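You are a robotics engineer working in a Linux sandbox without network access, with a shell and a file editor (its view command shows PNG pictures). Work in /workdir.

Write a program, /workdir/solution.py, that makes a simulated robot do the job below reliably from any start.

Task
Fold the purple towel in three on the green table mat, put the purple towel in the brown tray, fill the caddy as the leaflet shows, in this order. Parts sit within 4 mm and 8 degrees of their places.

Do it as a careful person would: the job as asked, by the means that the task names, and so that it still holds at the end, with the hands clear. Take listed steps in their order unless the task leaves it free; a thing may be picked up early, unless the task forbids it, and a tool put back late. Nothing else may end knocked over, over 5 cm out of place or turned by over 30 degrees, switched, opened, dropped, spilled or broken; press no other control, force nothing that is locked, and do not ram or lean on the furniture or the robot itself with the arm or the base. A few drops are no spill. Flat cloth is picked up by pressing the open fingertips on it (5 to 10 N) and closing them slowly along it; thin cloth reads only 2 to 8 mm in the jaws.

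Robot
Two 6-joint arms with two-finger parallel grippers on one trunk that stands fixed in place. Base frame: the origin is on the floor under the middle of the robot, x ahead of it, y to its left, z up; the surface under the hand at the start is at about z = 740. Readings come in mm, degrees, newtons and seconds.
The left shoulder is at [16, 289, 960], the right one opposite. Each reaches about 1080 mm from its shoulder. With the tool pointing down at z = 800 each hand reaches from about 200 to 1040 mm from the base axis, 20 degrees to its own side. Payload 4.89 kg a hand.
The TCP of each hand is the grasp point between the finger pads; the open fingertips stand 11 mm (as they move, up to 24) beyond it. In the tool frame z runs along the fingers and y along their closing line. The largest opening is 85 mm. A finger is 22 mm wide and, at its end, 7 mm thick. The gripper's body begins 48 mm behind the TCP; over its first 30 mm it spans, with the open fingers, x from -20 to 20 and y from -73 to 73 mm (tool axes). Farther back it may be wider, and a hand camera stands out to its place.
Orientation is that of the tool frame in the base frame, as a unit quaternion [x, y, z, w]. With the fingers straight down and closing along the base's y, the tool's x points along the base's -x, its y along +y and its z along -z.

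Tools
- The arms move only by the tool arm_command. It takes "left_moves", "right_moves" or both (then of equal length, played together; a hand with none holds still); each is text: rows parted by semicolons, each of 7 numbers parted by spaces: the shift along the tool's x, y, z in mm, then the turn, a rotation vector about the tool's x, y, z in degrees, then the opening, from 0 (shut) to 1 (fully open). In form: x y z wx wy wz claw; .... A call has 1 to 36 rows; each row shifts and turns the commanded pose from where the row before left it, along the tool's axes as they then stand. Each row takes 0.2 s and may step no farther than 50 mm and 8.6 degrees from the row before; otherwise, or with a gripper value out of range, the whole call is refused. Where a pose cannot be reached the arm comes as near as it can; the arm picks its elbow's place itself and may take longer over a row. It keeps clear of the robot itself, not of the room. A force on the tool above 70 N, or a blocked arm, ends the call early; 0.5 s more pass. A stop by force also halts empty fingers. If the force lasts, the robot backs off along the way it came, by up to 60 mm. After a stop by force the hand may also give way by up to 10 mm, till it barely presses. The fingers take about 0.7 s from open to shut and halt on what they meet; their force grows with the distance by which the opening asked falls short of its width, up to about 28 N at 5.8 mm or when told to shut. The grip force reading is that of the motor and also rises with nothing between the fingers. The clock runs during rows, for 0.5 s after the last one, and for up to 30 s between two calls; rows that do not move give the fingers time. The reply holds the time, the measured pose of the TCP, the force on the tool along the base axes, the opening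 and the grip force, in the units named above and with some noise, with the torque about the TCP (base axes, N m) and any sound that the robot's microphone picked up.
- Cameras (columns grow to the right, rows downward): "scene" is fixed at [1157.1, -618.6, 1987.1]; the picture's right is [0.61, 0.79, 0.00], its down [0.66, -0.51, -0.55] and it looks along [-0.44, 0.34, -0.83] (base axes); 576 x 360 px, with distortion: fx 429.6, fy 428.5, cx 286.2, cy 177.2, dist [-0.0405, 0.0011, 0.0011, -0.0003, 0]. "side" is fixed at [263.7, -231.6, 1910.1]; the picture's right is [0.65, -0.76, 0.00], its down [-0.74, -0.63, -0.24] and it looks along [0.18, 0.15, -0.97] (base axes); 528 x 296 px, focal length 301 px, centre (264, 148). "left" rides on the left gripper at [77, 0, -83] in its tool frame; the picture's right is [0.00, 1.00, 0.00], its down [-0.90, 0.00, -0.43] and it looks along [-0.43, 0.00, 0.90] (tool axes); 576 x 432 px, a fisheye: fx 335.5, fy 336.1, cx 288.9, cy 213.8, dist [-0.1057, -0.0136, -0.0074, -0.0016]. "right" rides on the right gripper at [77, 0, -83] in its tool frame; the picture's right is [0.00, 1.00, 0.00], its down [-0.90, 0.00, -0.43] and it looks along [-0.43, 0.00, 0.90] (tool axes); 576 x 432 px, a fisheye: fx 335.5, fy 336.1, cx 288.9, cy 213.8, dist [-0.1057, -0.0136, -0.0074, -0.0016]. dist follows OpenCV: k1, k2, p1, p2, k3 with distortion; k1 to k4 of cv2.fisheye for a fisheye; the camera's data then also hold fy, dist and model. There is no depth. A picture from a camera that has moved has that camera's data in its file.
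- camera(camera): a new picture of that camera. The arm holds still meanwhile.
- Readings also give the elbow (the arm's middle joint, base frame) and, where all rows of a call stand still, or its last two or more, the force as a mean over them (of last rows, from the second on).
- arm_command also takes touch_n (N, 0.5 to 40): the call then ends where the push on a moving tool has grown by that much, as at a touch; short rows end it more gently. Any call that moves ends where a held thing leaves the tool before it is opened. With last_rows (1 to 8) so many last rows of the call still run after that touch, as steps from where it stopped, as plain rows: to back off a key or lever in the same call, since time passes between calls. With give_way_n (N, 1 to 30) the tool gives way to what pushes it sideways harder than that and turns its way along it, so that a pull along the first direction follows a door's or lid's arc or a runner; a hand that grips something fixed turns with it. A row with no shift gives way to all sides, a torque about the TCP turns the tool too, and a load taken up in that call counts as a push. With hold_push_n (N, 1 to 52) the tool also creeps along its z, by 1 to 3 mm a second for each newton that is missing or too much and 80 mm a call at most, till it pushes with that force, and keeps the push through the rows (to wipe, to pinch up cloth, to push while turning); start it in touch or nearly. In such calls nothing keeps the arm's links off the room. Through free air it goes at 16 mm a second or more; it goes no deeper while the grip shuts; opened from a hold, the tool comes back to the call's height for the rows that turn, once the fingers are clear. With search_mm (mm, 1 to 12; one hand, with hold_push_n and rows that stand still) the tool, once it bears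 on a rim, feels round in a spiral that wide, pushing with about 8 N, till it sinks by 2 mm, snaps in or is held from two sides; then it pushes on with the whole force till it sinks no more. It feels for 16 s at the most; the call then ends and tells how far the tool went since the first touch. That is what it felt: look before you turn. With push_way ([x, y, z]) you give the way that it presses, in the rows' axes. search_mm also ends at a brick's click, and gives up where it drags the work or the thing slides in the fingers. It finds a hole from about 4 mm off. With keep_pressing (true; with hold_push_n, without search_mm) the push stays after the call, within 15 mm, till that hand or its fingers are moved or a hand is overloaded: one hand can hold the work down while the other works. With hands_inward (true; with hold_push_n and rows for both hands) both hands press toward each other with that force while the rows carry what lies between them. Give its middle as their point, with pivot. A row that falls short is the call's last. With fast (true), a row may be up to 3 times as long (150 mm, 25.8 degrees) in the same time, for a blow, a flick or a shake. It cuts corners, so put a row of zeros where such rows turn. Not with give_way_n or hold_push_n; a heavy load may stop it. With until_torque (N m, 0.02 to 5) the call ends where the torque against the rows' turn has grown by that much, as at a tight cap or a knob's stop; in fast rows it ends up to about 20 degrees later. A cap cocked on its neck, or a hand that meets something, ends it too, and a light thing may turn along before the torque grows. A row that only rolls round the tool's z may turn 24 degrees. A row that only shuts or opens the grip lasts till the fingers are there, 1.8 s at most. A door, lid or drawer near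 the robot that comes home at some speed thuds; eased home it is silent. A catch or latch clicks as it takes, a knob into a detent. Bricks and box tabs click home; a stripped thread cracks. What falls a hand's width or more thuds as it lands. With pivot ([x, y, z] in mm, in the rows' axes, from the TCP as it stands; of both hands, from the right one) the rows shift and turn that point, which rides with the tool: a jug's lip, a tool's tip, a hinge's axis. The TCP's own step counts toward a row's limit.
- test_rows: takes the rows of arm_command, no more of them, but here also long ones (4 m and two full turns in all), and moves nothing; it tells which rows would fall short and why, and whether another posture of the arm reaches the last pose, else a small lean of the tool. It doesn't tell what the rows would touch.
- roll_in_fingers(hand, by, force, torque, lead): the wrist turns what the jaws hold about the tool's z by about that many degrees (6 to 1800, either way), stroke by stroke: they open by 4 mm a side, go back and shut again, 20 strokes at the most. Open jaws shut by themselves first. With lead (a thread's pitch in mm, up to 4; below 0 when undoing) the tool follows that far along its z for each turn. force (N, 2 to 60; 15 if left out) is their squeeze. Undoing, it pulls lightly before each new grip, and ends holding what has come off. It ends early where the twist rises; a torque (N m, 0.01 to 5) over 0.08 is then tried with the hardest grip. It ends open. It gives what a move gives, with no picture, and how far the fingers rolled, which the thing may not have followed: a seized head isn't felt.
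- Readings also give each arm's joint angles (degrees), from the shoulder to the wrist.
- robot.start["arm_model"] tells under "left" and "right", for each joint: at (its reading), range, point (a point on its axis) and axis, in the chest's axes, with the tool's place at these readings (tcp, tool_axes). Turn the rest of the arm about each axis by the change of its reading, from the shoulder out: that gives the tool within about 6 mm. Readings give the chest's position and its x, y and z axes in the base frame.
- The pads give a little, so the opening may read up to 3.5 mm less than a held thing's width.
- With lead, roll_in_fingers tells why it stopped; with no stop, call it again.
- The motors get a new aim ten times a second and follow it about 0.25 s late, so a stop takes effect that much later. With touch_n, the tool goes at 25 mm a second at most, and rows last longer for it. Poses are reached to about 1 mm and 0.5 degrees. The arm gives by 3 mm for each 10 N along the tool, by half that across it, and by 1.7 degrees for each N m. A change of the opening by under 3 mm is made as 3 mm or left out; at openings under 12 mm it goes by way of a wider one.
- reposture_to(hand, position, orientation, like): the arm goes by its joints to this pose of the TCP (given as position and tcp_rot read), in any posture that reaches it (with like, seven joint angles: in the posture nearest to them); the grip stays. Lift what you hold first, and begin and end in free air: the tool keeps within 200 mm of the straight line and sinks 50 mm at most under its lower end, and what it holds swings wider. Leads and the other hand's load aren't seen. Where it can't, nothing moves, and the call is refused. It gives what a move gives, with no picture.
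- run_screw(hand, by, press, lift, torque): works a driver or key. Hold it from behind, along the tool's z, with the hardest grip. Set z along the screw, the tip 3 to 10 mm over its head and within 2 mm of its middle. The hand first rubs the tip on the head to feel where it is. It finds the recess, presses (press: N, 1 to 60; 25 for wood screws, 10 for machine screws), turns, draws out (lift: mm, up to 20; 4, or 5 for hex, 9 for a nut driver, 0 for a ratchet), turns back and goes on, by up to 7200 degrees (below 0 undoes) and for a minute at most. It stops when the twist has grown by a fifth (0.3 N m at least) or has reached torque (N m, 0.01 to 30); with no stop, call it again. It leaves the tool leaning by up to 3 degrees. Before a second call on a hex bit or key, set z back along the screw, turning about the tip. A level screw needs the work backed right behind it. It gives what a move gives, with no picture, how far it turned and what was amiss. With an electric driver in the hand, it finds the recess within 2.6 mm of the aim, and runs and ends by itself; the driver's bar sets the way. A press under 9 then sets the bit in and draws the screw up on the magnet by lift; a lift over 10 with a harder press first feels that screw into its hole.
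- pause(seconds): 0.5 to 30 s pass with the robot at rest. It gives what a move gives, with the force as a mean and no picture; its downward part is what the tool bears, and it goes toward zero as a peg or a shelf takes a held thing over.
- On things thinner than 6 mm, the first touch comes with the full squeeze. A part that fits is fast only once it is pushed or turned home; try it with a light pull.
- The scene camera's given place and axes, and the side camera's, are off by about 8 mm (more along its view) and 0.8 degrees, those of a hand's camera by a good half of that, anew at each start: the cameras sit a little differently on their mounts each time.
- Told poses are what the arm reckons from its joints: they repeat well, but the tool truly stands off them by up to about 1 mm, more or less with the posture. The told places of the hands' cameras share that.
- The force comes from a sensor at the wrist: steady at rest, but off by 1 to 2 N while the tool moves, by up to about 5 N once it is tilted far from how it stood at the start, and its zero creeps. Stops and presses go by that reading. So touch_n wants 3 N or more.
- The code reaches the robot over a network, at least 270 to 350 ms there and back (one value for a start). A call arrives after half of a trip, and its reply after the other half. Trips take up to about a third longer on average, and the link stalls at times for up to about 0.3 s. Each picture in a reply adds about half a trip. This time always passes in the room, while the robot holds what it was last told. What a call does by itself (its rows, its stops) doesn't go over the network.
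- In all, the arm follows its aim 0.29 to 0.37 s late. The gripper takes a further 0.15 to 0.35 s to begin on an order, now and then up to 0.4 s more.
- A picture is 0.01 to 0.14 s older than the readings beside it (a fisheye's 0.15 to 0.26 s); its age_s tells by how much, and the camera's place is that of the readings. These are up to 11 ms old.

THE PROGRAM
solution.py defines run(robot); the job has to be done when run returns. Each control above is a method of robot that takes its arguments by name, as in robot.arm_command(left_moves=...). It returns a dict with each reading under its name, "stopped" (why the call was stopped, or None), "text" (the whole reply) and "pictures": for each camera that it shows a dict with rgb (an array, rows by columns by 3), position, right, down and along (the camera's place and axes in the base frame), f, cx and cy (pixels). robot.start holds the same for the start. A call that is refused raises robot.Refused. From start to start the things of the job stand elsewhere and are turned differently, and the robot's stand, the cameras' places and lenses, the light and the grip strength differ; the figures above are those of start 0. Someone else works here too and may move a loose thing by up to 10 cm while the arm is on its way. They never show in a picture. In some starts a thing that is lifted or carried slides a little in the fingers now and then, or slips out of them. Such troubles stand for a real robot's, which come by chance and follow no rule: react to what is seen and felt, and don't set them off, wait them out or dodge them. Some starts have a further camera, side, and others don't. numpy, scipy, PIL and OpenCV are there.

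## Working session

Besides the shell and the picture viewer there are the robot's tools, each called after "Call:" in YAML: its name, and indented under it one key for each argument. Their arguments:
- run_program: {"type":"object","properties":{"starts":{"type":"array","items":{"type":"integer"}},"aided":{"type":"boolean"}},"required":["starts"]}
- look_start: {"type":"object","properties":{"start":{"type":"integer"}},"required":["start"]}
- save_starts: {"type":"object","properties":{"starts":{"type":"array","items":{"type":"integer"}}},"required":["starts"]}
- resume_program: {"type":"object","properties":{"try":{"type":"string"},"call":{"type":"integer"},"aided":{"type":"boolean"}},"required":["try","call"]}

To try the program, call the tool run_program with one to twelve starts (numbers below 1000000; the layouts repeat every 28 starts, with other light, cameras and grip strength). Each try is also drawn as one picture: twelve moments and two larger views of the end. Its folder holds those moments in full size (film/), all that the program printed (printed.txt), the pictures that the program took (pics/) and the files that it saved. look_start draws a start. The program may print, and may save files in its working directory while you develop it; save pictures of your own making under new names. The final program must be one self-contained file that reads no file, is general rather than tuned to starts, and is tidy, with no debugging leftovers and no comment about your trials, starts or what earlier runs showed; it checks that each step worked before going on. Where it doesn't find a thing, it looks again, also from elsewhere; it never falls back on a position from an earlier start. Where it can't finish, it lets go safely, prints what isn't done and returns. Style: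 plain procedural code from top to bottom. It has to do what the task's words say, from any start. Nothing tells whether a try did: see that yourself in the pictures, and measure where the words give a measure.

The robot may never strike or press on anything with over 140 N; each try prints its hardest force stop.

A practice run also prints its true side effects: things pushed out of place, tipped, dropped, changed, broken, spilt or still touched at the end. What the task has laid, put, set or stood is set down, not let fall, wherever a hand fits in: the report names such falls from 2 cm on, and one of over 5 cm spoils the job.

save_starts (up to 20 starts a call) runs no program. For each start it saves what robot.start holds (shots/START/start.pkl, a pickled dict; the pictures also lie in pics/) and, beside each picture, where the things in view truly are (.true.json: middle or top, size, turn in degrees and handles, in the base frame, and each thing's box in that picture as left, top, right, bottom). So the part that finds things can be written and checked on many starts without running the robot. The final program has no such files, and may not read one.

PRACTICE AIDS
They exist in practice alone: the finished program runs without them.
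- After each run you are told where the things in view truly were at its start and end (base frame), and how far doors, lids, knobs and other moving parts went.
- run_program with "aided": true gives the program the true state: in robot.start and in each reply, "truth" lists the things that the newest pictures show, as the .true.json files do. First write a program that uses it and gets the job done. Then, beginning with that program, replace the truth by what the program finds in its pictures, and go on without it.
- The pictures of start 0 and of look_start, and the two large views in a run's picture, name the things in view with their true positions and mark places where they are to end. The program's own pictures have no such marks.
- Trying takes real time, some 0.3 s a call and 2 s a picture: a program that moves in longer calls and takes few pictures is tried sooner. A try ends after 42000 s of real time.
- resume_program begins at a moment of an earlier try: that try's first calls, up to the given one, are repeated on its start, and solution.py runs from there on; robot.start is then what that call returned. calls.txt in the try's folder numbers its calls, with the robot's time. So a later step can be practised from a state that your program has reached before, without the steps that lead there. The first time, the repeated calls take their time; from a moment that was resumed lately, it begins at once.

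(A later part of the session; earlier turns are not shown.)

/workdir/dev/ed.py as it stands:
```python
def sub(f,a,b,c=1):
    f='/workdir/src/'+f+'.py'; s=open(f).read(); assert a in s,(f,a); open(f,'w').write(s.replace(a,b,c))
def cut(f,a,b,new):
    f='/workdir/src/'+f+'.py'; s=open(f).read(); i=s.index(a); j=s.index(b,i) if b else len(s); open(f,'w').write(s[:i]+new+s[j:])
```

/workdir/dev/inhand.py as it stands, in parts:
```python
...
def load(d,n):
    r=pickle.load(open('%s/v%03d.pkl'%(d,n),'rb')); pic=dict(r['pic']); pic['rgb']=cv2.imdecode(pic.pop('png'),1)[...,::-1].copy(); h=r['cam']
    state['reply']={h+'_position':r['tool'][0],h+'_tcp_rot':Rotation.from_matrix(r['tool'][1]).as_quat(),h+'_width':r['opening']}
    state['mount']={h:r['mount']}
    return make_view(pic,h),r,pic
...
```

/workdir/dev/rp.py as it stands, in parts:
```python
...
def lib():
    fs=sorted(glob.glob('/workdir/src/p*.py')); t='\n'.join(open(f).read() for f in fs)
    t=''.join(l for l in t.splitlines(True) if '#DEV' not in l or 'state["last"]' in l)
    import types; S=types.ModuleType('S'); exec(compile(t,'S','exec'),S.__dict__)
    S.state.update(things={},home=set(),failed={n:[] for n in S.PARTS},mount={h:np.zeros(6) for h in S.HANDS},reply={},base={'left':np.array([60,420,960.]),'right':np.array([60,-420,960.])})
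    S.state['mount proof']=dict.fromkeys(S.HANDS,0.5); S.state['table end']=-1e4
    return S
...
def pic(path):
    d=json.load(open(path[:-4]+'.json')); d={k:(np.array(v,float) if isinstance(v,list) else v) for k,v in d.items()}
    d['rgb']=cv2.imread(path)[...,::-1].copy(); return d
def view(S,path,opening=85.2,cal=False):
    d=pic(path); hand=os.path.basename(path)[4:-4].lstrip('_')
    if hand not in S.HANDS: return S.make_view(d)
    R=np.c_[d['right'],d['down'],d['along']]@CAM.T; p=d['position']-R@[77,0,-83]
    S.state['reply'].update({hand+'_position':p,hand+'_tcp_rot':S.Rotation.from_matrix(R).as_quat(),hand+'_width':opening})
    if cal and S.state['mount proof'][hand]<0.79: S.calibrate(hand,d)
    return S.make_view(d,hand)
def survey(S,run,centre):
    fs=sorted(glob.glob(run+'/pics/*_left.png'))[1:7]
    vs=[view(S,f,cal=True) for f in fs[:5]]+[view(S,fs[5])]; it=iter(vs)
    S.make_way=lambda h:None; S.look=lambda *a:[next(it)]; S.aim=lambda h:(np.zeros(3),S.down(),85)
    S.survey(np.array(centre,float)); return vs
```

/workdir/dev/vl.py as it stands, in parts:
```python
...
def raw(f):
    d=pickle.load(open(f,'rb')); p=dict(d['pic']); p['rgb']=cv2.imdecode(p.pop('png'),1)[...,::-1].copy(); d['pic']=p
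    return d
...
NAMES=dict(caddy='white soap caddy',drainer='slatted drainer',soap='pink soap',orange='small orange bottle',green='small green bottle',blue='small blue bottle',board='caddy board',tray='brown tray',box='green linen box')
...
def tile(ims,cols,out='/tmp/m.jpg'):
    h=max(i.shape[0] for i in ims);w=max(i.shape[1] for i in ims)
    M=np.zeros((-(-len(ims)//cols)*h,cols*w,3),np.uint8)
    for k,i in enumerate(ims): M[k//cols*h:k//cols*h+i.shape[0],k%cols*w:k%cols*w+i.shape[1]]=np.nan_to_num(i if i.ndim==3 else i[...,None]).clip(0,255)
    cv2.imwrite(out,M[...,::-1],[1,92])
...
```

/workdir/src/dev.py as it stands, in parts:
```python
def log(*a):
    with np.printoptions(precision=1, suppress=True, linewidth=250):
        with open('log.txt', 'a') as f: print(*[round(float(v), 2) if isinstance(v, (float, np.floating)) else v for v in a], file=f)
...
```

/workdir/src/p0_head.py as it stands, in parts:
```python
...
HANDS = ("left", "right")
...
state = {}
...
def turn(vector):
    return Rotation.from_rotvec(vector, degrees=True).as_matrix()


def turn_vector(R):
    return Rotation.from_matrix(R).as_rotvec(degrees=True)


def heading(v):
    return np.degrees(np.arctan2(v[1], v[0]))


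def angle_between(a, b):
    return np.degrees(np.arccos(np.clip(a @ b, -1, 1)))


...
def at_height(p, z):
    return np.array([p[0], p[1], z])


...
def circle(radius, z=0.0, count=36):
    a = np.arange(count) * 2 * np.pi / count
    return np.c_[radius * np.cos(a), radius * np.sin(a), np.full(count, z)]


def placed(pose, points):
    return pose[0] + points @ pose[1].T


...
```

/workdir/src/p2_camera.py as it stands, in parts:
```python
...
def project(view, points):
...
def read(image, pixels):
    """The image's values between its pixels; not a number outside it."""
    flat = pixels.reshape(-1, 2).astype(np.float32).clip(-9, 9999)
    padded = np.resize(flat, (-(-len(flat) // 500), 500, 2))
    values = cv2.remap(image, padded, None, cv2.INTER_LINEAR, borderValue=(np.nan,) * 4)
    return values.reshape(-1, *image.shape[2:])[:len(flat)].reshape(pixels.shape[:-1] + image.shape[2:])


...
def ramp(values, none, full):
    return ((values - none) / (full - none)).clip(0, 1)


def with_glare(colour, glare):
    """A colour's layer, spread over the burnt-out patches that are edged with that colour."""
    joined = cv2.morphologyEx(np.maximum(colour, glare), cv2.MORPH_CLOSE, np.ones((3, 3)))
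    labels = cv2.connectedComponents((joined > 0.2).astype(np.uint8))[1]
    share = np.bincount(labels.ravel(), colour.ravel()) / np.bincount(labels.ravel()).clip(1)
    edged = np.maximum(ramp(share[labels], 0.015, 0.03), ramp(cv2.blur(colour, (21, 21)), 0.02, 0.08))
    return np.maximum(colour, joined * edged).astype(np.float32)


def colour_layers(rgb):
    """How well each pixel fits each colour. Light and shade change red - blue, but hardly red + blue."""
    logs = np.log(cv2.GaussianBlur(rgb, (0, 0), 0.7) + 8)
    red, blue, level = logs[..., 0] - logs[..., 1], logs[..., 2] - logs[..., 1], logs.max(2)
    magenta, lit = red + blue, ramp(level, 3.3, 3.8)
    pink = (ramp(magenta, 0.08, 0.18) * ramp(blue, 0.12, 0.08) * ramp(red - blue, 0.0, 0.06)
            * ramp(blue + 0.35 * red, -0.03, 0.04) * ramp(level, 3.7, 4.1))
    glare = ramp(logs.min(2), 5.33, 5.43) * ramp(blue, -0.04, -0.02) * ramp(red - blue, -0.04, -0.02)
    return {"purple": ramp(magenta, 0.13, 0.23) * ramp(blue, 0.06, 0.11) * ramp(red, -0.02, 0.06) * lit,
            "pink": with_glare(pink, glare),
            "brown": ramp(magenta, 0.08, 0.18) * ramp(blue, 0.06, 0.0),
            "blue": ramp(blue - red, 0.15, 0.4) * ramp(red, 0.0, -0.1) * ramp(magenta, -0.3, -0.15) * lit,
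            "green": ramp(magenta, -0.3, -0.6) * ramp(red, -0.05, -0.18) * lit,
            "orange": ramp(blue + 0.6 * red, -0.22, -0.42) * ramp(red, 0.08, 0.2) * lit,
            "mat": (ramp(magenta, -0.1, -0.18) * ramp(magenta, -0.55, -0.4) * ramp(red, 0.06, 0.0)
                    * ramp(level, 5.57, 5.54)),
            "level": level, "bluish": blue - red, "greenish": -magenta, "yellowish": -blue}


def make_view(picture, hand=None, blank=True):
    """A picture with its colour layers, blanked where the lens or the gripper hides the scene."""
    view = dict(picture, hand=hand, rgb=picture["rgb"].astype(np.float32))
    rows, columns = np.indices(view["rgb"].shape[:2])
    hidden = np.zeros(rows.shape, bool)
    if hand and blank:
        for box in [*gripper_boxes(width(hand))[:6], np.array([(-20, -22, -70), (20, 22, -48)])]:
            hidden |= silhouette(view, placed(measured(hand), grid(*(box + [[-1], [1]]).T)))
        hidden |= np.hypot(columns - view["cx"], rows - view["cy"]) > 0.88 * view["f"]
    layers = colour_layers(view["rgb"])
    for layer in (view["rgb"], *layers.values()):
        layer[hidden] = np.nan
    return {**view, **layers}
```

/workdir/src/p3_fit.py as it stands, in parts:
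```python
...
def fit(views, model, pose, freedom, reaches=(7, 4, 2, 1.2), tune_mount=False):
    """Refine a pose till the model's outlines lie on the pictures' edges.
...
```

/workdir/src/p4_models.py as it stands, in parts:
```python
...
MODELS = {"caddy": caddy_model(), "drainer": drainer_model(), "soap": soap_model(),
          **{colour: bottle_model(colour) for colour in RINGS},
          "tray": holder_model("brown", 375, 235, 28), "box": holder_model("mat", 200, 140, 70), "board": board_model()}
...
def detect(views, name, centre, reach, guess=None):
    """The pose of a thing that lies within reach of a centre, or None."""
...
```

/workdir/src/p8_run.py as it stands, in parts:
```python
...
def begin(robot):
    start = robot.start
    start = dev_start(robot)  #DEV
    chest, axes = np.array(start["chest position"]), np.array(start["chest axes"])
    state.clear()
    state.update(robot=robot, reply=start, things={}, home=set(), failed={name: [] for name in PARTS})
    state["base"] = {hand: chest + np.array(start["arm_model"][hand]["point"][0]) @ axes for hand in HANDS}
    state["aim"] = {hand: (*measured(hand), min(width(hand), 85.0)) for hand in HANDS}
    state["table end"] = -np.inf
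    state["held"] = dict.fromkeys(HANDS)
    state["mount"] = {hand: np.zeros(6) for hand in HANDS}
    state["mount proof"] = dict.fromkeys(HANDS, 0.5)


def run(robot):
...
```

View /workdir/pics/a.png

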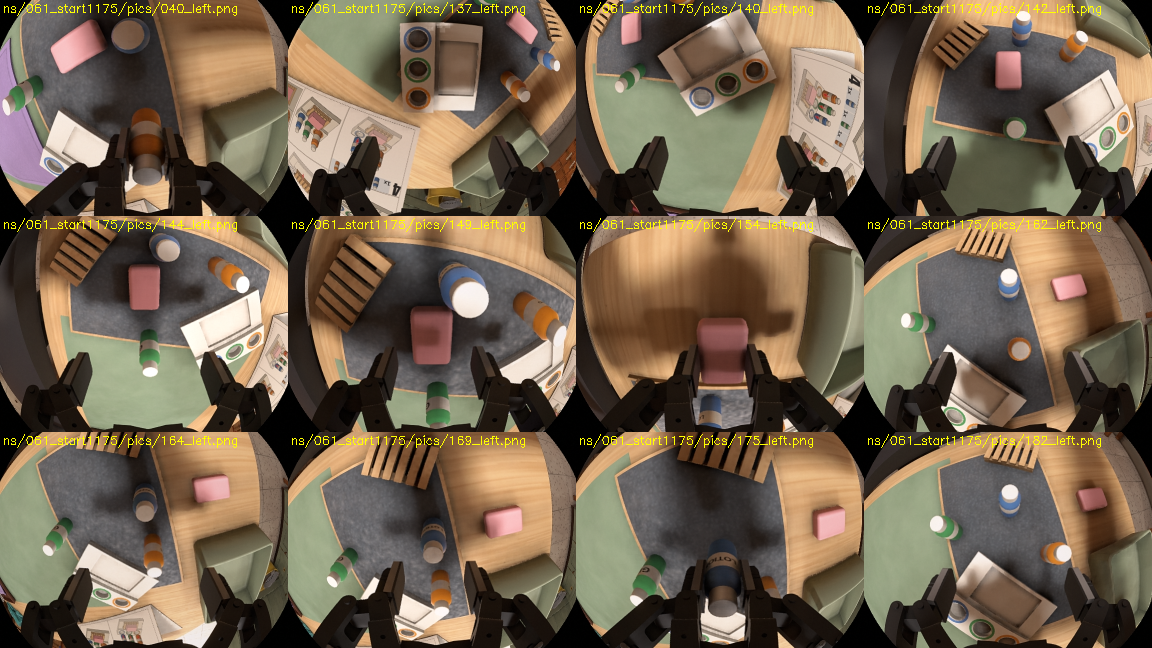

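```bash
cd /workdir && cat > /tmp/u.py <<'E'
import sys; sys.path.insert(0,'dev')
from rp import *
S=lib(); np.set_printoptions(precision=1,suppress=True,linewidth=200)
survey(S,'runs/061_start1347',[485,76,740])
P='runs/061_start1347/pics/%d_left.png'
grid=S.grid
def up(inner=16.5,zs=6):
    gaps=np.arange(-2,3)*14.4
    pieces=[(grid([x-2.2,x+2.2],[-inner,inner],[zs]),'level',-0.25) for x in gaps]
    pieces+=[(grid([-41,41],[s*inner,s*26],[16]),'level',0) for s in (1,-1)]
    return dict(S.MODELS['drainer'],pieces=pieces)
ims=[]
for ids in ((252,254),(264,266),(276,278),(288,290)):
    vs=[view(S,P%i) for i in ids]
    p=S.detect(vs,'drainer',np.array([430,80,740.]),(130,130)); print('upright',p[0],S.turn_vector(p[1]),[round(f[1],2) for f in S.state['last']])
    for inner,zs in ((15,6),(16,6),(17,6),(18,6),(16,5),(16,7),(16,8)):
        m=up(inner,zs); q,sh=S.fit(vs,m,(S.at_height(p[0],748),S.turn(S.heading(p[1][:,0])*S.UP)),np.diag([6,6,5,6,6,8])); print('   ',inner,zs,q[0],S.turn_vector(q[1]),round(sh,2))
    m=up(16,6); q,sh=S.fit(vs,m,q,np.diag([6,6,5,6,6,8]))
    for v in vs:
        c=S.project(v,q[0]+[0,0,8]).astype(int); im=np.pad(np.nan_to_num(v['rgb']),((100,100),(100,100),(0,0)))[c[1]+15:c[1]+185,c[0]+35:c[0]+165,::-1].astype(np.uint8)
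        im=cv2.resize(im,None,fx=3,fy=3,interpolation=cv2.INTER_CUBIC)
        for pc in m['pieces']:
            for x in S.project(v,S.placed(q,pc[0])): cv2.circle(im,tuple(((x-c+[65.5,85.5])*3).astype(int).tolist()),1,(255,255,0),-1)
        ims.append(im)
cv2.imwrite('pics/a.png',np.vstack([np.hstack(ims[:3]),np.hstack(ims[3:6])]))
E
python3 /tmp/u.py
```

```text
upright [416.3  80.  740.3] [ -0.4  -0.2 106.5] [np.float64(0.7), np.float64(0.67), np.float64(0.6), np.float64(0.41)]
    15 6 [414.3  79.4 749.2] [ -1.6  -1.8 106.8] 0.63
    16 6 [414.8  79.6 749. ] [ -1.   -1.6 106.4] 0.67
    17 6 [414.1  79.4 749.4] [  2.7   4.2 106.3] 0.66
    18 6 [416.3  80.1 749.1] [ -0.1  -0.2 106.3] 0.62
    16 5 [414.7  79.6 750. ] [ -0.7  -1.  106.4] 0.66
    16 7 [415.   79.7 748.1] [ -1.4  -2.1 106.4] 0.67
    16 8 [414.9  79.7 747.2] [ -1.2  -1.6 106.4] 0.68
upright [414.9  80.1 740.2] [ -0.1  -0.4 106.6] [np.float64(0.69), np.float64(0.63), np.float64(0.69), np.float64(0.4)]
    15 6 [413.2  79.6 748.9] [ -0.2  -0.9 106.6] 0.62
    16 6 [413.8  79.8 748.8] [ -0.5  -1.1 106.5] 0.64
    17 6 [414.7  80.  748.6] [ -1.1  -1.7 106.6] 0.63
    18 6 [415.6  80.3 748.9] [ -0.3  -0.6 106.6] 0.62
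    16 5 [413.9  79.8 749.8] [ -0.7  -1.3 106.5] 0.64
    16 7 [413.8  79.8 747.9] [ -0.4  -0.9 106.4] 0.65
    16 8 [413.7  79.8 746.9] [ -0.2  -0.7 106.4] 0.65
upright [412.8  79.5 740.3] [ -0.4  -0.2 106.5] [np.float64(0.7), np.float64(0.65), np.float64(0.66), np.float64(0.64)]
    15 6 [411.2  79.1 748.3] [ -0.9  -1.2 105.7] 0.63
    16 6 [411.6  79.2 748.3] [ -0.8  -1.1 106.3] 0.7
    17 6 [412.   79.3 748.2] [ -0.5  -0.5 106.6] 0.67
    18 6 [413.1  79.7 748.3] [ -0.4  -0.5 106.5] 0.61
    16 5 [411.6  79.2 749.3] [ -0.8  -1.2 106.4] 0.7
    16 7 [411.6  79.2 747.3] [ -0.7  -1.1 106.3] 0.69
    16 8 [411.7  79.2 746.3] [ -0.8  -1.1 106.3] 0.69
upright [412.1  79.8 740.3] [  0.   -0.4 106.8] [np.float64(0.67), np.float64(0.59), np.float64(0.63), np.float64(0.39)]
    15 6 [410.5  79.2 749.2] [ -0.2  -0.9 107.4] 0.57
    16 6 [411.   79.4 749.2] [ -0.3  -1.  106.6] 0.64
    17 6 [411.7  79.6 749. ] [ -0.5  -1.1 106.6] 0.65
    18 6 [412.7  79.9 749.2] [  0.   -0.5 106.6] 0.61
    16 5 [411.   79.4 750.1] [ -0.3  -1.  106.6] 0.63
    16 7 [411.   79.4 748.2] [ -0.3  -0.8 106.6] 0.65
    16 8 [411.   79.4 747.2] [ -0.1  -0.7 106.7] 0.65
```

View /workdir/pics/a.png

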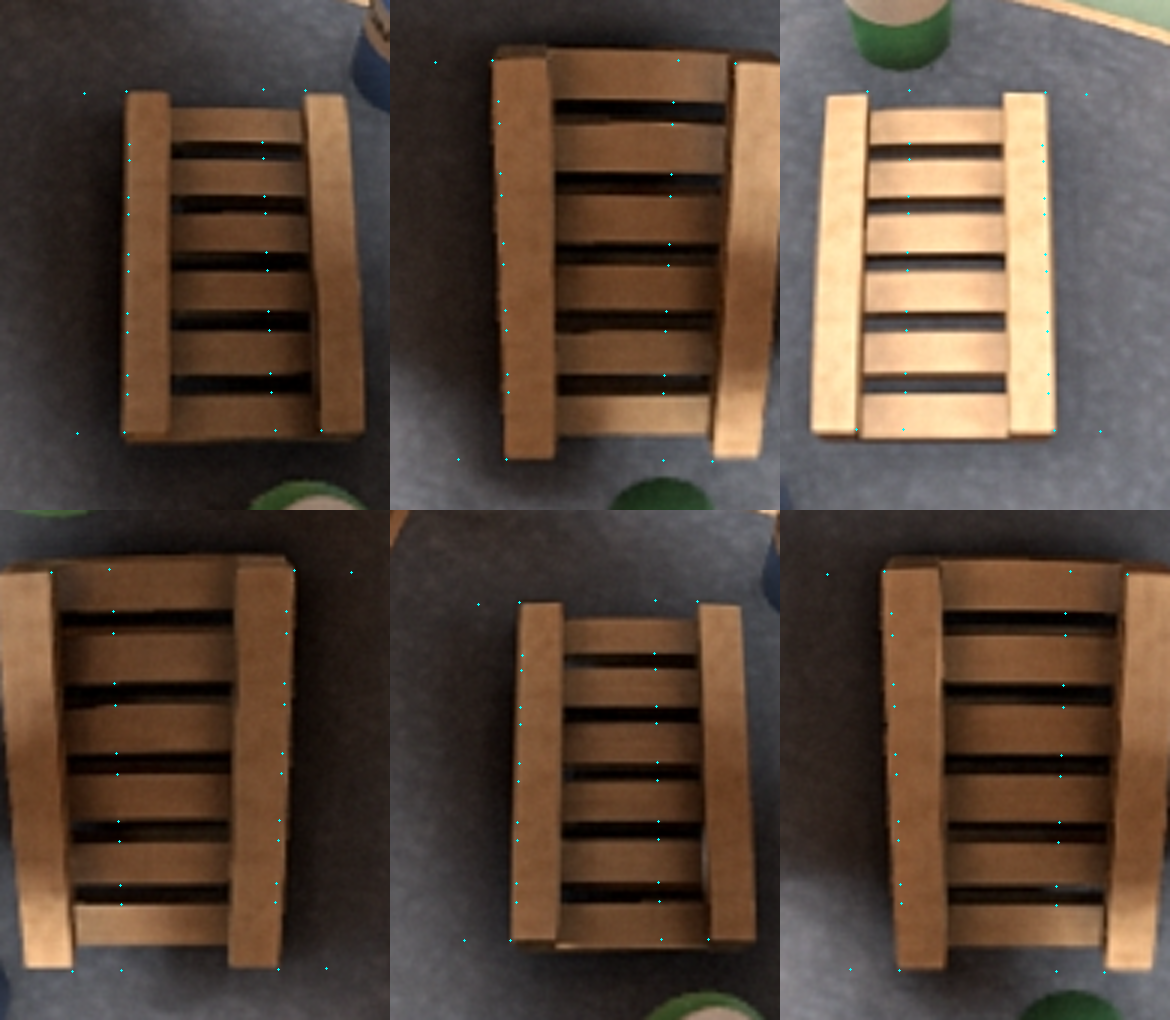

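```bash
cd /workdir && head -c 2500 dev/collect.py; echo ------; head -c 3000 dev/tb2.py; echo ------; head -c 1500 dev/vl.py; ls runs/*/v001.pkl | wc -l; ls runs/*/v*.pkl | wc -l; nproc; free -g | head -2; df -h /workdir | tail -1
```

```text
def view_pose(target, yaw, tilt, distance):
    R = down(yaw, tilt)
    ray = R @ unit(np.array([-0.3, 0, 1]))
    return target - distance * ray - R @ np.array([77, 0, -83.]), R, 85.
def shot(h, tag):
    log_view(state['robot'].camera(camera=h), None, tag)
def run(robot):
    begin(robot); rng = np.random.default_rng(0)
    for t in robot.start['truth']: TRUTH[t['name']] = t
    m = np.array(TRUTH['green table mat']['top'])
    def see(h, target, opts, dist, tag):
        for yaw, tilt in opts:
            g = view_pose(target, yaw, tilt, dist)
            if g[0][2] > CLEAR - 10 and arm_room({**state['aim'], h: g}) > 0 and not travel({h: g}):
                shot(h, tag); return True
    travel({'left': rest_pose('left')})
    see('right', m + (0, -330, 0), [(0, -12), (0, 0), (0, 10)], 400, 'tray')
    see('right', m + (0, 0, 0), [(0, -12), (0, 0), (0, 10)], 380, 'towel')
    see('right', m + (0, 60, 0), [(90, -10), (90, 0), (60, 10)], 380, 'towel')
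    make_way('left')
    see('left', m + (-20, 350, 0), [(-90, -12), (-90, 0), (-70, -12), (-60, -25)], 380, 'survey')
    see('left', m + (-70, 310, 0), [(0, -20), (0, -10), (0, -30)], 360, 'survey')
    see('left', m + (-20, 300, 0), [(80, -8), (70, 0), (60, 10)], 380, 'survey')
    c = np.array(TRUTH['white soap caddy']['centre'])
    for y in (80, -10, -100): see('left', c, [(y, 5), (y, 15), (y, -10), (y, -25)], 230, 'caddy')
    for n in ('slatted drainer', 'pink soap', 'small orange bottle', 'small green bottle', 'small blue bottle'):
        c = np.array(TRUTH[n]['centre']); y = rng.uniform(-110, -20)
        see('left', c, [(y, 0), (y, -15), (y, -30), (0, -30), (0, -40)], 215 + 756 - c[2], n)
------
import sys; sys.path.insert(0,'/workdir/dev')
from vl import *
globals().update(load_src('p0_head','p1_motion','p2_camera','p3_fit','p4_models'))
cv2.setNumThreads(1)
def tube(*rims): return np.vstack([circle(*rim) for rim in rims])
def model(c,q):
    pieces=[(tube((q['rf'],0),(q['r'],1),(q['r'],q['lb'])),TINTS[c],.16),(tube((q['r'],q['lt']),(q['r'],q['sh']),(q['rn'],q['zn'])),TINTS[c],.16),(tube((q['rc'],q['zc']),(q['rc'],q['top'])),'level',0)]
    return make_model(MODELS[c]['body'],pieces,[],[],.5,True)
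cases=[]
def slim(v): return {k:x for k,x in v.items() if not isinstance(x,np.ndarray) or x.ndim<2 or k in('rgb','level','bluish','greenish','yellowish')}
for r in ('runs/020_start50','runs/020_start38'):
    L=open(r+'/log.txt').read().split('\n')
    for i,l in enumerate(L):
        if l.startswith('PICK') and l.split()[1] in RINGS:
            n=l.split()[1]; ks=[int(x.split()[1]) for x in L[i:i+6] if x.strip().startswith('view')]
            V=[getview(r+'/v%03d.pkl'%k) for k in ks]; t=V[-1]['truth'][NAMES[n]]
            if abs(t['centre'][2]-793)<3: continue
            state['mount']['left']=V[0]['saved_mount']
            pose=detect(V,n,np.array(t['centre']),(30,30))
            cases.append((n,[slim(v) for v in V],pose,t,V[0]['saved_mount']))
for r in runs():
    calib(r); V=views(r,['survey','caddy']); T=V[-1]['truth']; c=T[NAMES['caddy']]
    fit(V,MODELS['caddy'],(np.array(c['centre'])-11*UP,turn(c['yaw']*UP)),np.eye(6)*8,tune_mount=True)
    for n in RINGS:
        V=views(r,[n])
        if len(V)<2: continue
        t=V[-1]['truth'][NAMES[n]]; pose=detect(V,n,np.array(t['centre']),(30,30))
        if pose: cases.append((n,[slim(v) for v in V],pose,t,state['mount']['left'].copy()))
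    if len(cases)>30: break
print(len(cases),[c[3]['tilt'] for c in cases])
q=dict(rf=12,r=13,lb=26,lt=46,sh=55,rn=9,zn=61,rc=9,zc=61,top=72)
def ev(q,show=False):
    s=0;E=[]
    for n,V,pose,t,m in cases:
        state['mount']['left']=m; M=model(n,q)
        p,sh=fit(V,M,pose,np.diag([6,6,5,6,6,8.]),(2.5,1.2))
        tot=0;cnt=0
        for v in V:
            e=find_edges(v,p,M,1.2); miss=((project(v,placed(p,e[:,:3]))-e[:,3:5])*e[:,5:7]).sum(1)
            tot+=(e[:,7]*np.exp(-miss**2/2/.8**2)).sum(); cnt+=e[:,8].sum()
        s+=tot/cnt; E.append([*(placed(p,36*UP)-t['centre']),angle_between(p[1][:,2],UP)-t['tilt'],sh,t['tilt']])
    E=np.array(E)
    if show:
        with np.printoptions(precision=2): print('stand',E[E[:,5]<30].mean(0),E[E[:,5]<30].std(0),'lie',E[E[:,5]>30].mean(0))
    return s/len(cases)
from multiprocessing import Pool
best=ev(q,True); print(best)
with Pool(2) as P:
  for it,st in enumerate((1,1,.5)):
    for k in q:
        d=st*(.4 if k[0]=='r' else 1)
        C=[dict(q,**{k:q[k]+d*j}) for j in (-1,1)]
        S=P.map(ev,C)
        if max(S)>best: best=max(S); q=C[int(np.argmax(S))]
    print(best,q,flush=True)
ev(q,True)
------
import pickle,glob,cv2,numpy as np,os,sys,warnings
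G={}
def load_src(*names):
    for n in names: exec(compile(open('/workdir/src/'+n+'.py').read(),n,'exec'),G)
    G['log']=lambda *a: (print(*[np.round(v,2) if isinstance(v,(float,np.floating,np.ndarray)) else v for v in a]) if G.get('VERBOSE') else None)
    G['log_found']=lambda *a:None
    G['state'].update(mount={'left':np.zeros(6),'right':np.zeros(6)},things={})
    return G
def raw(f):
    d=pickle.load(open(f,'rb')); p=dict(d['pic']); p['rgb']=cv2.imdecode(p.pop('png'),1)[...,::-1].copy(); d['pic']=p
    return d
def runs(pat='01[89]_*'): return sorted(glob.glob('/workdir/runs/'+pat),key=lambda r:int(r.split('start')[1])%28)
NAMES=dict(caddy='white soap caddy',drainer='slatted drainer',soap='pink soap',orange='small orange bottle',green='small green bottle',blue='small blue bottle',board='caddy board',tray='brown tray',box='green linen box')
np.set_printoptions(precision=1,suppress=True,linewidth=220)
def tile(ims,cols,out='/tmp/m.jpg'):
    h=max(i.shape[0] for i in ims);w=max(i.shape[1] for i in ims)
    M=np.zeros((-(-len(ims)//cols)*h,cols*w,3),np.uint8)
    for k,i in enumerate(ims): M[k//cols*h:k//cols*h+i.shape[0],k%cols*w:k%cols*w+i.shape[1]]=np.nan_to_num(i if i.ndim==3 else i[...,None]).clip(0,255)
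    cv2.imwrite(out,M[...,::-1],[1,92])
def getview(f):
    d=raw(f); h=d['cam']; p,R=d['tool']
    G['state']['reply']={h+'_position':p,h+'_tcp_rot':G['Rotation'].from_matrix(R).as_quat(),h+'_width':d['opening']}
127
4117
2
               total        used        free      shared  buff/cache   available
Mem:               3           0           3           0           0           3
/dev/vda        252G  4.1G   78G   5% /
```

```bash
cd /workdir && cat > dev/bench.py <<'E'
# bench.py conds names kinds : detection on stored views under colour casts
import sys; sys.path.insert(0,'/workdir/dev')
from rp import *
import pickle,re,warnings; warnings.simplefilter('ignore')
from vl import raw,NAMES
cv2.setNumThreads(1); S=lib()
MID=dict(caddy=11,drainer=8,soap=9.5,orange=36,green=36,blue=36,board=4,tray=14,box=35)
CAST={(int(r[0]),('left','right','scene')[int(r[1])]):r[2:4] for r in np.load('/workdir/dev/cast.npy')}
COND=dict(none=None,blue=(0.0,0.39,1),warm=(0.29,0.22,1),over=(None,None,1.4),dark=(None,None,.65))
def getview(f,start,cond,mount=None):
    d=raw(f); h=d['cam']; p,R=d['tool']; c=COND[cond]; now=CAST[start,h]
    if c:
        g=np.exp([c[0]-now[0],0,c[1]-now[1]]) if c[0] is not None else np.ones(3); now=now+np.log(g[[0,2]])
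        x=d['pic']['rgb'].astype(float); x=x*(1+.15*S.ramp(x.min(2,keepdims=True),240,254))
        d['pic']['rgb']=((x+8*(x>15))*g*c[2]-8*(x>15)).clip(0,255).astype(np.uint8)
    S.state['reply']={h+'_position':p,h+'_tcp_rot':S.Rotation.from_matrix(R).as_quat(),h+'_width':d['opening']}
    S.state['mount'][h]=d['mount']; S.state.setdefault('cast',{})[h]=now-(0.175,0.29)
    return S.make_view(d['pic'],h),d
def cases():
    best={}
    for r in sorted(glob.glob('/workdir/runs/0[3-5]*_start*')):
        s=int(r.split('start')[1])
        if s<28 and os.path.exists(r+'/log.txt'):
            L=open(r+'/log.txt').read()
            if 'FINAL' in L and '\nmount' in L and L.count('PICK')>=5 and os.path.exists(r+'/v010.pkl'): best[s]=r
    out=[]
    for s,r in best.items():
        L=open(r+'/log.txt').read().split('\n'); V=[(i,int(l.split()[1]),l.split()[2]) for i,l in enumerate(L) if l.strip().startswith('view')]
        left=[k for i,k,h in V if h=='left']; right=[k for i,k,h in V if h=='right']; seen=set()
        for n in S.PARTS+('board',): out.append((s,r,n,'survey',left[:3],left[5]))
        out.append((s,r,'caddy','survey',left[:3],left[0])); out.append((s,r,'box','survey',left[5:6],left[5]))
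        if right and right[1]<left[0]: out.append((s,r,'tray','survey',[left[0]-1],left[0]-1))
        for i,l in enumerate(L):
            if l.startswith('PICK') and (l.split()[1] not in seen or l.split()[1] in('soap','drainer')):
                n=l.split()[1]; seen.add(n); ks=[k for j,k,h in V if j>i][:2]; out.append((s,r,n,'close',ks,ks[-1]))
    return out
def one(a):
    (s,r,n,kind,ks,mk),cond=a
    vs=[getview(r+'/v%03d.pkl'%k,s,cond)[0] for k in ks]; d=getview(r+'/v%03d.pkl'%mk,s,cond)[1]; t=d['truth'].get(NAMES[n])
    if not t: return None
    c=np.array(t['centre']); reach=(130,130) if kind=='close' else (200,180)
    if n=='caddy': p=next((p for p in (S.detect([v],n,c+(20,-30,0),reach) for v in vs) if p),None)
    else: p=S.detect(vs,n,c+(20,-30,0),reach)
    e=p and np.linalg.norm(S.placed(p,MID[n]*S.UP)-c); tilt=p and S.angle_between(p[1][:,2],S.UP)-t['tilt']
    return dict(s=s,n=n,kind=kind,cond=cond,e=e,tilt=tilt,fits=[(round(float(f[1]),2),round(float(f[2]),2),round(float(f[0][1][2,2]))) for f in S.state['last']],r=r[14:],ks=ks)
if __name__=='__main__':
    from multiprocessing import Pool
    conds,names,kinds=(a.split(',') for a in sys.argv[1:4])
    C=[(c,k) for k in conds for c in cases() if (names==['all'] or c[2] in names) and c[3] in kinds]
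    with Pool(2) as P: R=[r for r in P.map(one,C,4) if r]
    pickle.dump(R,open('/tmp/bench.pkl','wb'))
    for k in conds:
        for kind in kinds:
            for n in NAMES:
                q=[r for r in R if (r['cond'],r['kind'],r['n'])==(k,kind,n)]
                if not q: continue
                lim=3.5 if kind=='close' else 9 if n in S.PARTS else 16
                print(k,kind,n,len(q),'none',[r['s'] for r in q if r['e'] is None],'bad',[(r['s'],round(r['e']),round(r['tilt'])) for r in q if r['e'] is not None and (r['e']>lim or abs(r['tilt'])>(8 if kind=='close' else 20))])
E
cp /tmp/cast.npy dev/cast.npy; time OMP_NUM_THREADS=1 timeout 570 python3 dev/bench.py none,blue all survey,close
```

```text
none survey caddy 25 none [] bad []
none survey drainer 25 none [] bad []
none survey soap 25 none [8, 23] bad []
none survey orange 25 none [] bad []
none survey green 25 none [] bad []
none survey blue 25 none [] bad []
none survey board 25 none [] bad []
none survey tray 25 none [] bad []
none survey box 25 none [13, 27] bad []
none close drainer 34 none [] bad []
none close soap 48 none [] bad [(9, 3, -13)]
none close orange 25 none [] bad []
none close green 25 none [] bad []
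none close blue 25 none [] bad []
blue survey caddy 25 none [] bad []
blue survey drainer 25 none [] bad [(25, 15, 0)]
blue survey soap 25 none [1, 12, 13, 14, 19, 2, 24, 25, 6, 8, 0, 10, 15, 16, 18, 21, 3, 4, 7, 9, 17, 23, 26, 27, 5] bad []
blue survey orange 25 none [] bad []
blue survey green 25 none [] bad []
blue survey blue 25 none [] bad [(26, 160, 92)]
blue survey board 25 none [] bad []
blue survey tray 25 none [] bad []
blue survey box 25 none [] bad []
blue close drainer 34 none [] bad []
blue close soap 48 none [1, 12, 12, 19, 2, 2, 24, 6, 8, 0, 10, 10, 18, 21, 21, 3, 3, 4, 17, 17, 17, 23, 23, 26, 26, 5] bad [(18, 4, 0), (4, 4, 0), (9, 1, -13)]
blue close orange 25 none [] bad []
blue close green 25 none [] bad []
blue close blue 25 none [26] bad []
real	2m49.096s
user	5m25.212s
sys	0m5.942s
```

```bash
cd /workdir && python3 - <<'E'
import sys; sys.path.insert(0,'dev')
from ed import *
sub('p2_camera','''def colour_layers(rgb):
    """How well each pixel fits each colour. Light and shade change red - blue, but hardly red + blue."""
    logs = np.log(cv2.GaussianBlur(rgb, (0, 0), 0.7) + 8)
    red, blue, level = logs[..., 0] - logs[..., 1], logs[..., 2] - logs[..., 1], logs.max(2)
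    magenta, lit = red + blue, ramp(level, 3.3, 3.8)
''','''def colour_cast(rgb):
    """How much redder and bluer than in neutral light a camera shows the towel, as log ratios to green."""
    logs = np.log(cv2.GaussianBlur(rgb.astype(np.float32), (0, 0), 2) + 8).reshape(-1, 3)
    red, blue = (logs[:, ::2] - logs[:, 1:2]).T
    towel = (red + blue > 0.33) & (red > -0.1) & (blue > 0.15) & (4.3 < logs[:, 2]) & (logs[:, 2] < 5.56)
    if towel.sum() < 1500:
        return np.zeros(2)
    lit = towel & (logs[:, 1] >= np.median(logs[towel, 1]))
    return np.array([np.median(red[lit]) - 0.175, np.median(blue[lit]) - 0.29])


def colour_layers(rgb, cast):
    """How well each pixel fits each colour. Light and shade change red - blue, but hardly red + blue."""
    logs = np.log(cv2.GaussianBlur(rgb, (0, 0), 0.7) + 8)
    level, unburnt = logs.max(2), ramp(logs[..., 1], 5.57, 5.45)
    red, blue = (logs[..., channel] - logs[..., 1] - float(tint) * unburnt for channel, tint in zip((0, 2), cast))
    magenta, lit = red + blue, ramp(level, 3.3, 3.8)
''')
sub('p2_camera','colour_layers(view["rgb"])','colour_layers(view["rgb"], state["cast"][hand] if hand else colour_cast(view["rgb"]))')
sub('p8_run','''    state["mount proof"] = dict.fromkeys(HANDS, 0.5)
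''','''    state["mount proof"] = dict.fromkeys(HANDS, 0.5)
    state["cast"] = {hand: colour_cast(start["pictures"][hand]["rgb"]) for hand in HANDS}
''')
from rp import *
S=lib(); a=np.load('dev/cast.npy'); a=a[a[:,1]<2]
e=np.array([S.colour_cast(cv2.imread('shots/%d/pics/000_%s.png'%(r[0],S.HANDS[int(r[1])]))[...,::-1]) for r in a])
d=e-(a[:,2:4]-(0.175,0.29)); np.set_printoptions(precision=3,suppress=True,linewidth=200)
print(d.mean(0),d.std(0)); i=np.argsort(-np.abs(d).max(1))[:12]; print(np.c_[a[i,:2],a[i,4],e[i],d[i],a[i,6:8]-(-.098,-.163)])
E
time OMP_NUM_THREADS=1 timeout 570 python3 dev/bench.py blue,warm,over,none soap,blue,orange,tray,box survey,close | grep -v "none \[\] bad \[\]"
```

```text
[0.002 0.005] [0.014 0.026]
[[500031.         1.       255.         0.         0.         0.175      0.29       0.098      0.1  ]
 [500022.         1.       254.719      0.011      0.021      0.074      0.199      0.039      0.062]
 [500019.         0.       254.967      0.         0.         0.063      0.091     -0.059      0.049]
 [    26.         0.       254.953      0.01       0.002      0.018      0.065     -0.003      0.011]
 [500071.         1.       254.938     -0.079      0.07       0.005      0.048     -0.076      0.101]
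 [500004.         0.       254.823     -0.042     -0.064      0.001      0.042     -0.033      0.   ]
 [     2.         1.       254.443      0.04      -0.03       0.012      0.04       0.061      0.001]
 [500005.         1.       254.516     -0.09       0.042      0.001      0.036     -0.094      0.046]
 [500057.         1.       254.727     -0.003      0.044      0.007      0.035     -0.009      0.043]
 [500036.         1.       254.812     -0.035     -0.036     -0.001      0.023     -0.026     -0.001]
 [500015.         1.       254.818     -0.005      0.039      0.         0.023     -0.002      0.048]
 [500011.         0.       254.625     -0.016      0.043     -0.003      0.022     -0.024      0.042]]
blue survey soap 25 none [8, 4, 23] bad []
blue survey box 25 none [6] bad []
blue close soap 48 none [4] bad [(9, 1, -12)]
warm survey soap 25 none [8, 21, 23] bad []
warm close soap 48 none [21] bad [(4, 4, 0), (9, 3, -13)]
warm close orange 25 none [5] bad []
over survey soap 25 none [2, 8, 21, 4, 17, 23] bad []
over survey box 25 none [6] bad []
over close soap 48 none [21, 4, 17, 23] bad [(10, 4, 0), (9, 3, -13)]
none survey soap 25 none [8, 23] bad []
none close soap 48 none [21] bad [(9, 3, -13)]
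none close orange 25 none [5] bad []
real	2m39.484s
user	5m10.053s
sys	0m4.361s
```

```bash
cd /workdir && cat > dev/bv.py <<'E'
# show failing cases of the last bench
import sys; sys.path.insert(0,'/workdir/dev')
from bench import *
from vl import tile
R=pickle.load(open('/tmp/bench.pkl','rb')); ims=[]
for r in R:
    if eval(sys.argv[1]):
        print(r)
        for k in r['ks'][:2]:
            v,d=getview('/workdir/runs/'+r['r']+'/v%03d.pkl'%k,r['s'],r['cond']); c=S.project(v,np.array(d['truth'][NAMES[r['n']]]['centre'])).astype(int)
            for im in (v['rgb'],np.dstack([v[{'soap':'pink','drainer':'brown'}.get(r['n'],r['n'])]*255]*3)):
                ims.append(cv2.resize(np.pad(np.nan_to_num(im),((90,90),(90,90),(0,0)))[c[1]:c[1]+180,c[0]:c[0]+180],(150,150)))
tile(ims[:48],8,'/workdir/pics/a.jpg')
E
python3 dev/bv.py "r['kind']=='close' and (r['e'] is None or r['e']>3.5) or r['s']==9 and r['cond']=='none' and abs(r['tilt'])>8 and r['kind']=='close'"
```

```text
{'s': 4, 'n': 'soap', 'kind': 'close', 'cond': 'blue', 'e': None, 'tilt': None, 'fits': [(0.36, 1.0, 1), (0.33, 0.8, 1), (0.08, 0.79, 1), (0.21, 0.78, 1)], 'r': '039_start4', 'ks': [16, 17]}
{'s': 21, 'n': 'soap', 'kind': 'close', 'cond': 'warm', 'e': None, 'tilt': None, 'fits': [(0.47, 1.0, 1), (0.47, 0.79, 1)], 'r': '039_start21', 'ks': [13, 14]}
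{'s': 4, 'n': 'soap', 'kind': 'close', 'cond': 'warm', 'e': np.float64(4.475739394882797), 'tilt': np.float64(0.16978793916364954), 'fits': [(0.8, 1.0, 1)], 'r': '039_start4', 'ks': [16, 17]}
{'s': 5, 'n': 'orange', 'kind': 'close', 'cond': 'warm', 'e': None, 'tilt': None, 'fits': [(0.54, 1.0, 1), (0.28, 0.72, 1), (0.41, 0.67, 1), (0.38, 0.62, 1), (0.25, 1.0, 0), (0.38, 0.88, 0), (0.19, 0.83, 0), (0.31, 0.8, 0)], 'r': '059_start5', 'ks': [13, 14]}
{'s': 10, 'n': 'soap', 'kind': 'close', 'cond': 'over', 'e': np.float64(3.9311810880123623), 'tilt': np.float64(0.040699632393719834), 'fits': [(0.65, 1.0, 1)], 'r': '039_start10', 'ks': [13, 14]}
{'s': 21, 'n': 'soap', 'kind': 'close', 'cond': 'over', 'e': None, 'tilt': None, 'fits': [(0.53, 1.0, 1), (0.05, 0.77, 1), (0.06, 0.65, 1), (0.03, 0.64, 1)], 'r': '039_start21', 'ks': [13, 14]}
{'s': 4, 'n': 'soap', 'kind': 'close', 'cond': 'over', 'e': None, 'tilt': None, 'fits': [(0.34, 1.0, 1), (0.36, 0.86, 1), (0.22, 0.73, 1), (0.23, 0.73, 1)], 'r': '039_start4', 'ks': [16, 17]}
{'s': 17, 'n': 'soap', 'kind': 'close', 'cond': 'over', 'e': None, 'tilt': None, 'fits': [(0.17, 1.0, 1), (0.17, 0.92, 1), (0.08, 0.86, 1), (0.06, 0.86, 1)], 'r': '059_start17', 'ks': [51, 52]}
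{'s': 23, 'n': 'soap', 'kind': 'close', 'cond': 'over', 'e': None, 'tilt': None, 'fits': [(0.51, 1.0, 1), (0.51, 0.7, 1)], 'r': '059_start23', 'ks': [49, 50]}
{'s': 21, 'n': 'soap', 'kind': 'close', 'cond': 'none', 'e': None, 'tilt': None, 'fits': [(0.51, 1.0, 1), (0.14, 0.62, 1), (0.49, 0.62, 1), (0.51, 0.61, 1)], 'r': '039_start21', 'ks': [13, 14]}
{'s': 9, 'n': 'soap', 'kind': 'close', 'cond': 'none', 'e': np.float64(3.019837280333941), 'tilt': np.float64(-12.553403467959992), 'fits': [(0.89, 1.0, 1)], 'r': '039_start9', 'ks': [9, 10]}
{'s': 5, 'n': 'orange', 'kind': 'close', 'cond': 'none', 'e': None, 'tilt': None, 'fits': [(0.54, 1.0, 1), (0.29, 0.73, 1), (0.41, 0.68, 1), (0.39, 0.61, 1), (0.24, 1.0, 0), (0.22, 0.91, 0), (0.19, 0.85, 0), (0.16, 0.83, 0)], 'r': '059_start5', 'ks': [13, 14]}
```

View /workdir/pics/a.jpg

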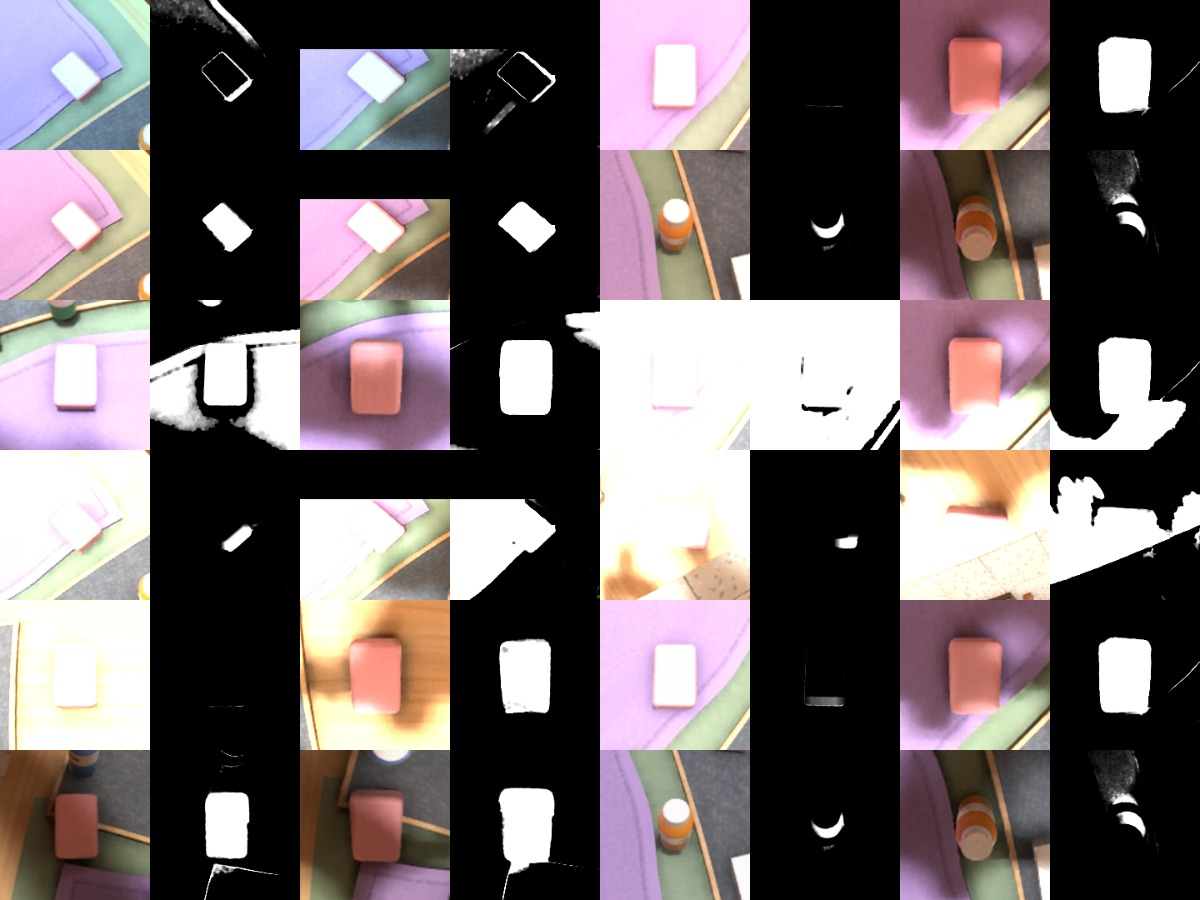

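```bash
cd /workdir && python3 - <<'E'
import sys; sys.path.insert(0,'dev')
from ed import *
cut('p2_camera','def with_glare','def colour_cast','')
sub('p2_camera','''    """How much redder and bluer than in neutral light a camera shows the towel, as log ratios to green."""''','''    """The logarithms of the gains on red, green and blue that give the towel its hue in neutral light."""''')
sub('p2_camera','def colour_cast','def white_balance')
sub('p2_camera','''        return np.zeros(2)
''','''        return np.zeros(3, np.float32)
''')
sub('p2_camera','''    return np.array([np.median(red[lit]) - 0.175, np.median(blue[lit]) - 0.29])
''','''    gains = np.array([0.175 - np.median(red[lit]), 0, 0.29 - np.median(blue[lit])], np.float32)
    return gains - gains.min()
''')
sub('p2_camera','def colour_layers(rgb, cast)','def colour_layers(rgb, gains)')
sub('p2_camera','''    logs = np.log(cv2.GaussianBlur(rgb, (0, 0), 0.7) + 8)
    level, unburnt = logs.max(2), ramp(logs[..., 1], 5.57, 5.45)
    red, blue = (logs[..., channel] - logs[..., 1] - float(tint) * unburnt for channel, tint in zip((0, 2), cast))
''','''    logs = np.minimum(np.log(cv2.GaussianBlur(rgb, (0, 0), 0.7) + 8) + gains, 5.57)
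    red, blue, level = logs[..., 0] - logs[..., 1], logs[..., 2] - logs[..., 1], logs.max(2)
''')
sub('p2_camera','with_glare(pink, glare)','np.maximum(pink, 0.6 * glare)')
sub('p2_camera','state["cast"][hand] if hand else colour_cast(view["rgb"])','state["gains"][hand] if hand else white_balance(view["rgb"])')
sub('p8_run','state["cast"] = {hand: colour_cast(','state["gains"] = {hand: white_balance(')
s=open('dev/bench.py').read().replace("S.state.setdefault('cast',{})[h]=now-(0.175,0.29)","g=np.array([.175-now[0],0,.29-now[1]],np.float32); S.state.setdefault('gains',{})[h]=g-g.min()"); open('dev/bench.py','w').write(s)
s=open('dev/rp.py').read().replace("    if cal and","    S.state.setdefault('gains',{})[hand]=S.white_balance(pic(os.path.dirname(path)+'/000_%s.png'%hand)['rgb'])\n    if cal and"); open('dev/rp.py','w').write(s)
E
time OMP_NUM_THREADS=1 timeout 570 python3 dev/bench.py blue,warm,over,none soap,box survey,close | grep -v "none \[\] bad \[\]"; python3 - <<'E'
import pickle,numpy as np
R=pickle.load(open('/tmp/bench.pkl','rb'))
for k in ('survey','close'):
  for c in ('none','blue','warm','over'):
    print(k,c,sorted((max([f[0] for f in r['fits']],default=0),r['s']) for r in R if r['n']=='soap' and r['kind']==k and r['cond']==c)[:8])
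E
```

```text
blue survey soap 25 none [8, 23] bad []
blue survey box 25 none [6] bad []
blue close soap 48 none [] bad [(9, 3, -13)]
warm survey soap 25 none [8, 23] bad []
warm close soap 48 none [] bad [(4, 4, 0), (9, 3, -13)]
over survey soap 25 none [2, 8, 21, 4, 17, 23] bad []
over survey box 25 none [6] bad []
over close soap 48 none [21, 4, 17] bad [(10, 4, 0), (9, 3, -13)]
none survey soap 25 none [8, 23] bad []
none close soap 48 none [] bad [(9, 3, -13)]
survey none [(0.28, 8), (0.44, 23), (0.72, 18), (0.74, 6), (0.77, 25), (0.78, 26), (0.8, 12), (0.82, 9)]
survey blue [(0.28, 8), (0.48, 23), (0.67, 6), (0.69, 18), (0.72, 12), (0.72, 26), (0.74, 25), (0.78, 15)]
survey warm [(0.22, 8), (0.46, 23), (0.63, 6), (0.69, 26), (0.74, 18), (0.78, 25), (0.79, 12), (0.79, 15)]
survey over [(0.49, 8), (0.5, 21), (0.5, 23), (0.51, 17), (0.52, 2), (0.53, 4), (0.59, 26), (0.66, 10)]
close none [(0.74, 10), (0.75, 26), (0.76, 4), (0.78, 26), (0.79, 21), (0.81, 12), (0.81, 17), (0.82, 23)]
close blue [(0.72, 26), (0.73, 21), (0.74, 10), (0.8, 12), (0.81, 17), (0.82, 8), (0.84, 23), (0.85, 3)]
close warm [(0.65, 21), (0.73, 23), (0.76, 26), (0.77, 17), (0.82, 4), (0.82, 12), (0.83, 8), (0.85, 6)]
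close over [(0.35, 17), (0.47, 4), (0.48, 21), (0.64, 2), (0.66, 10), (0.66, 12), (0.67, 26), (0.75, 17)]
real	0m52.894s
user	1m38.757s
sys	0m4.622s
```

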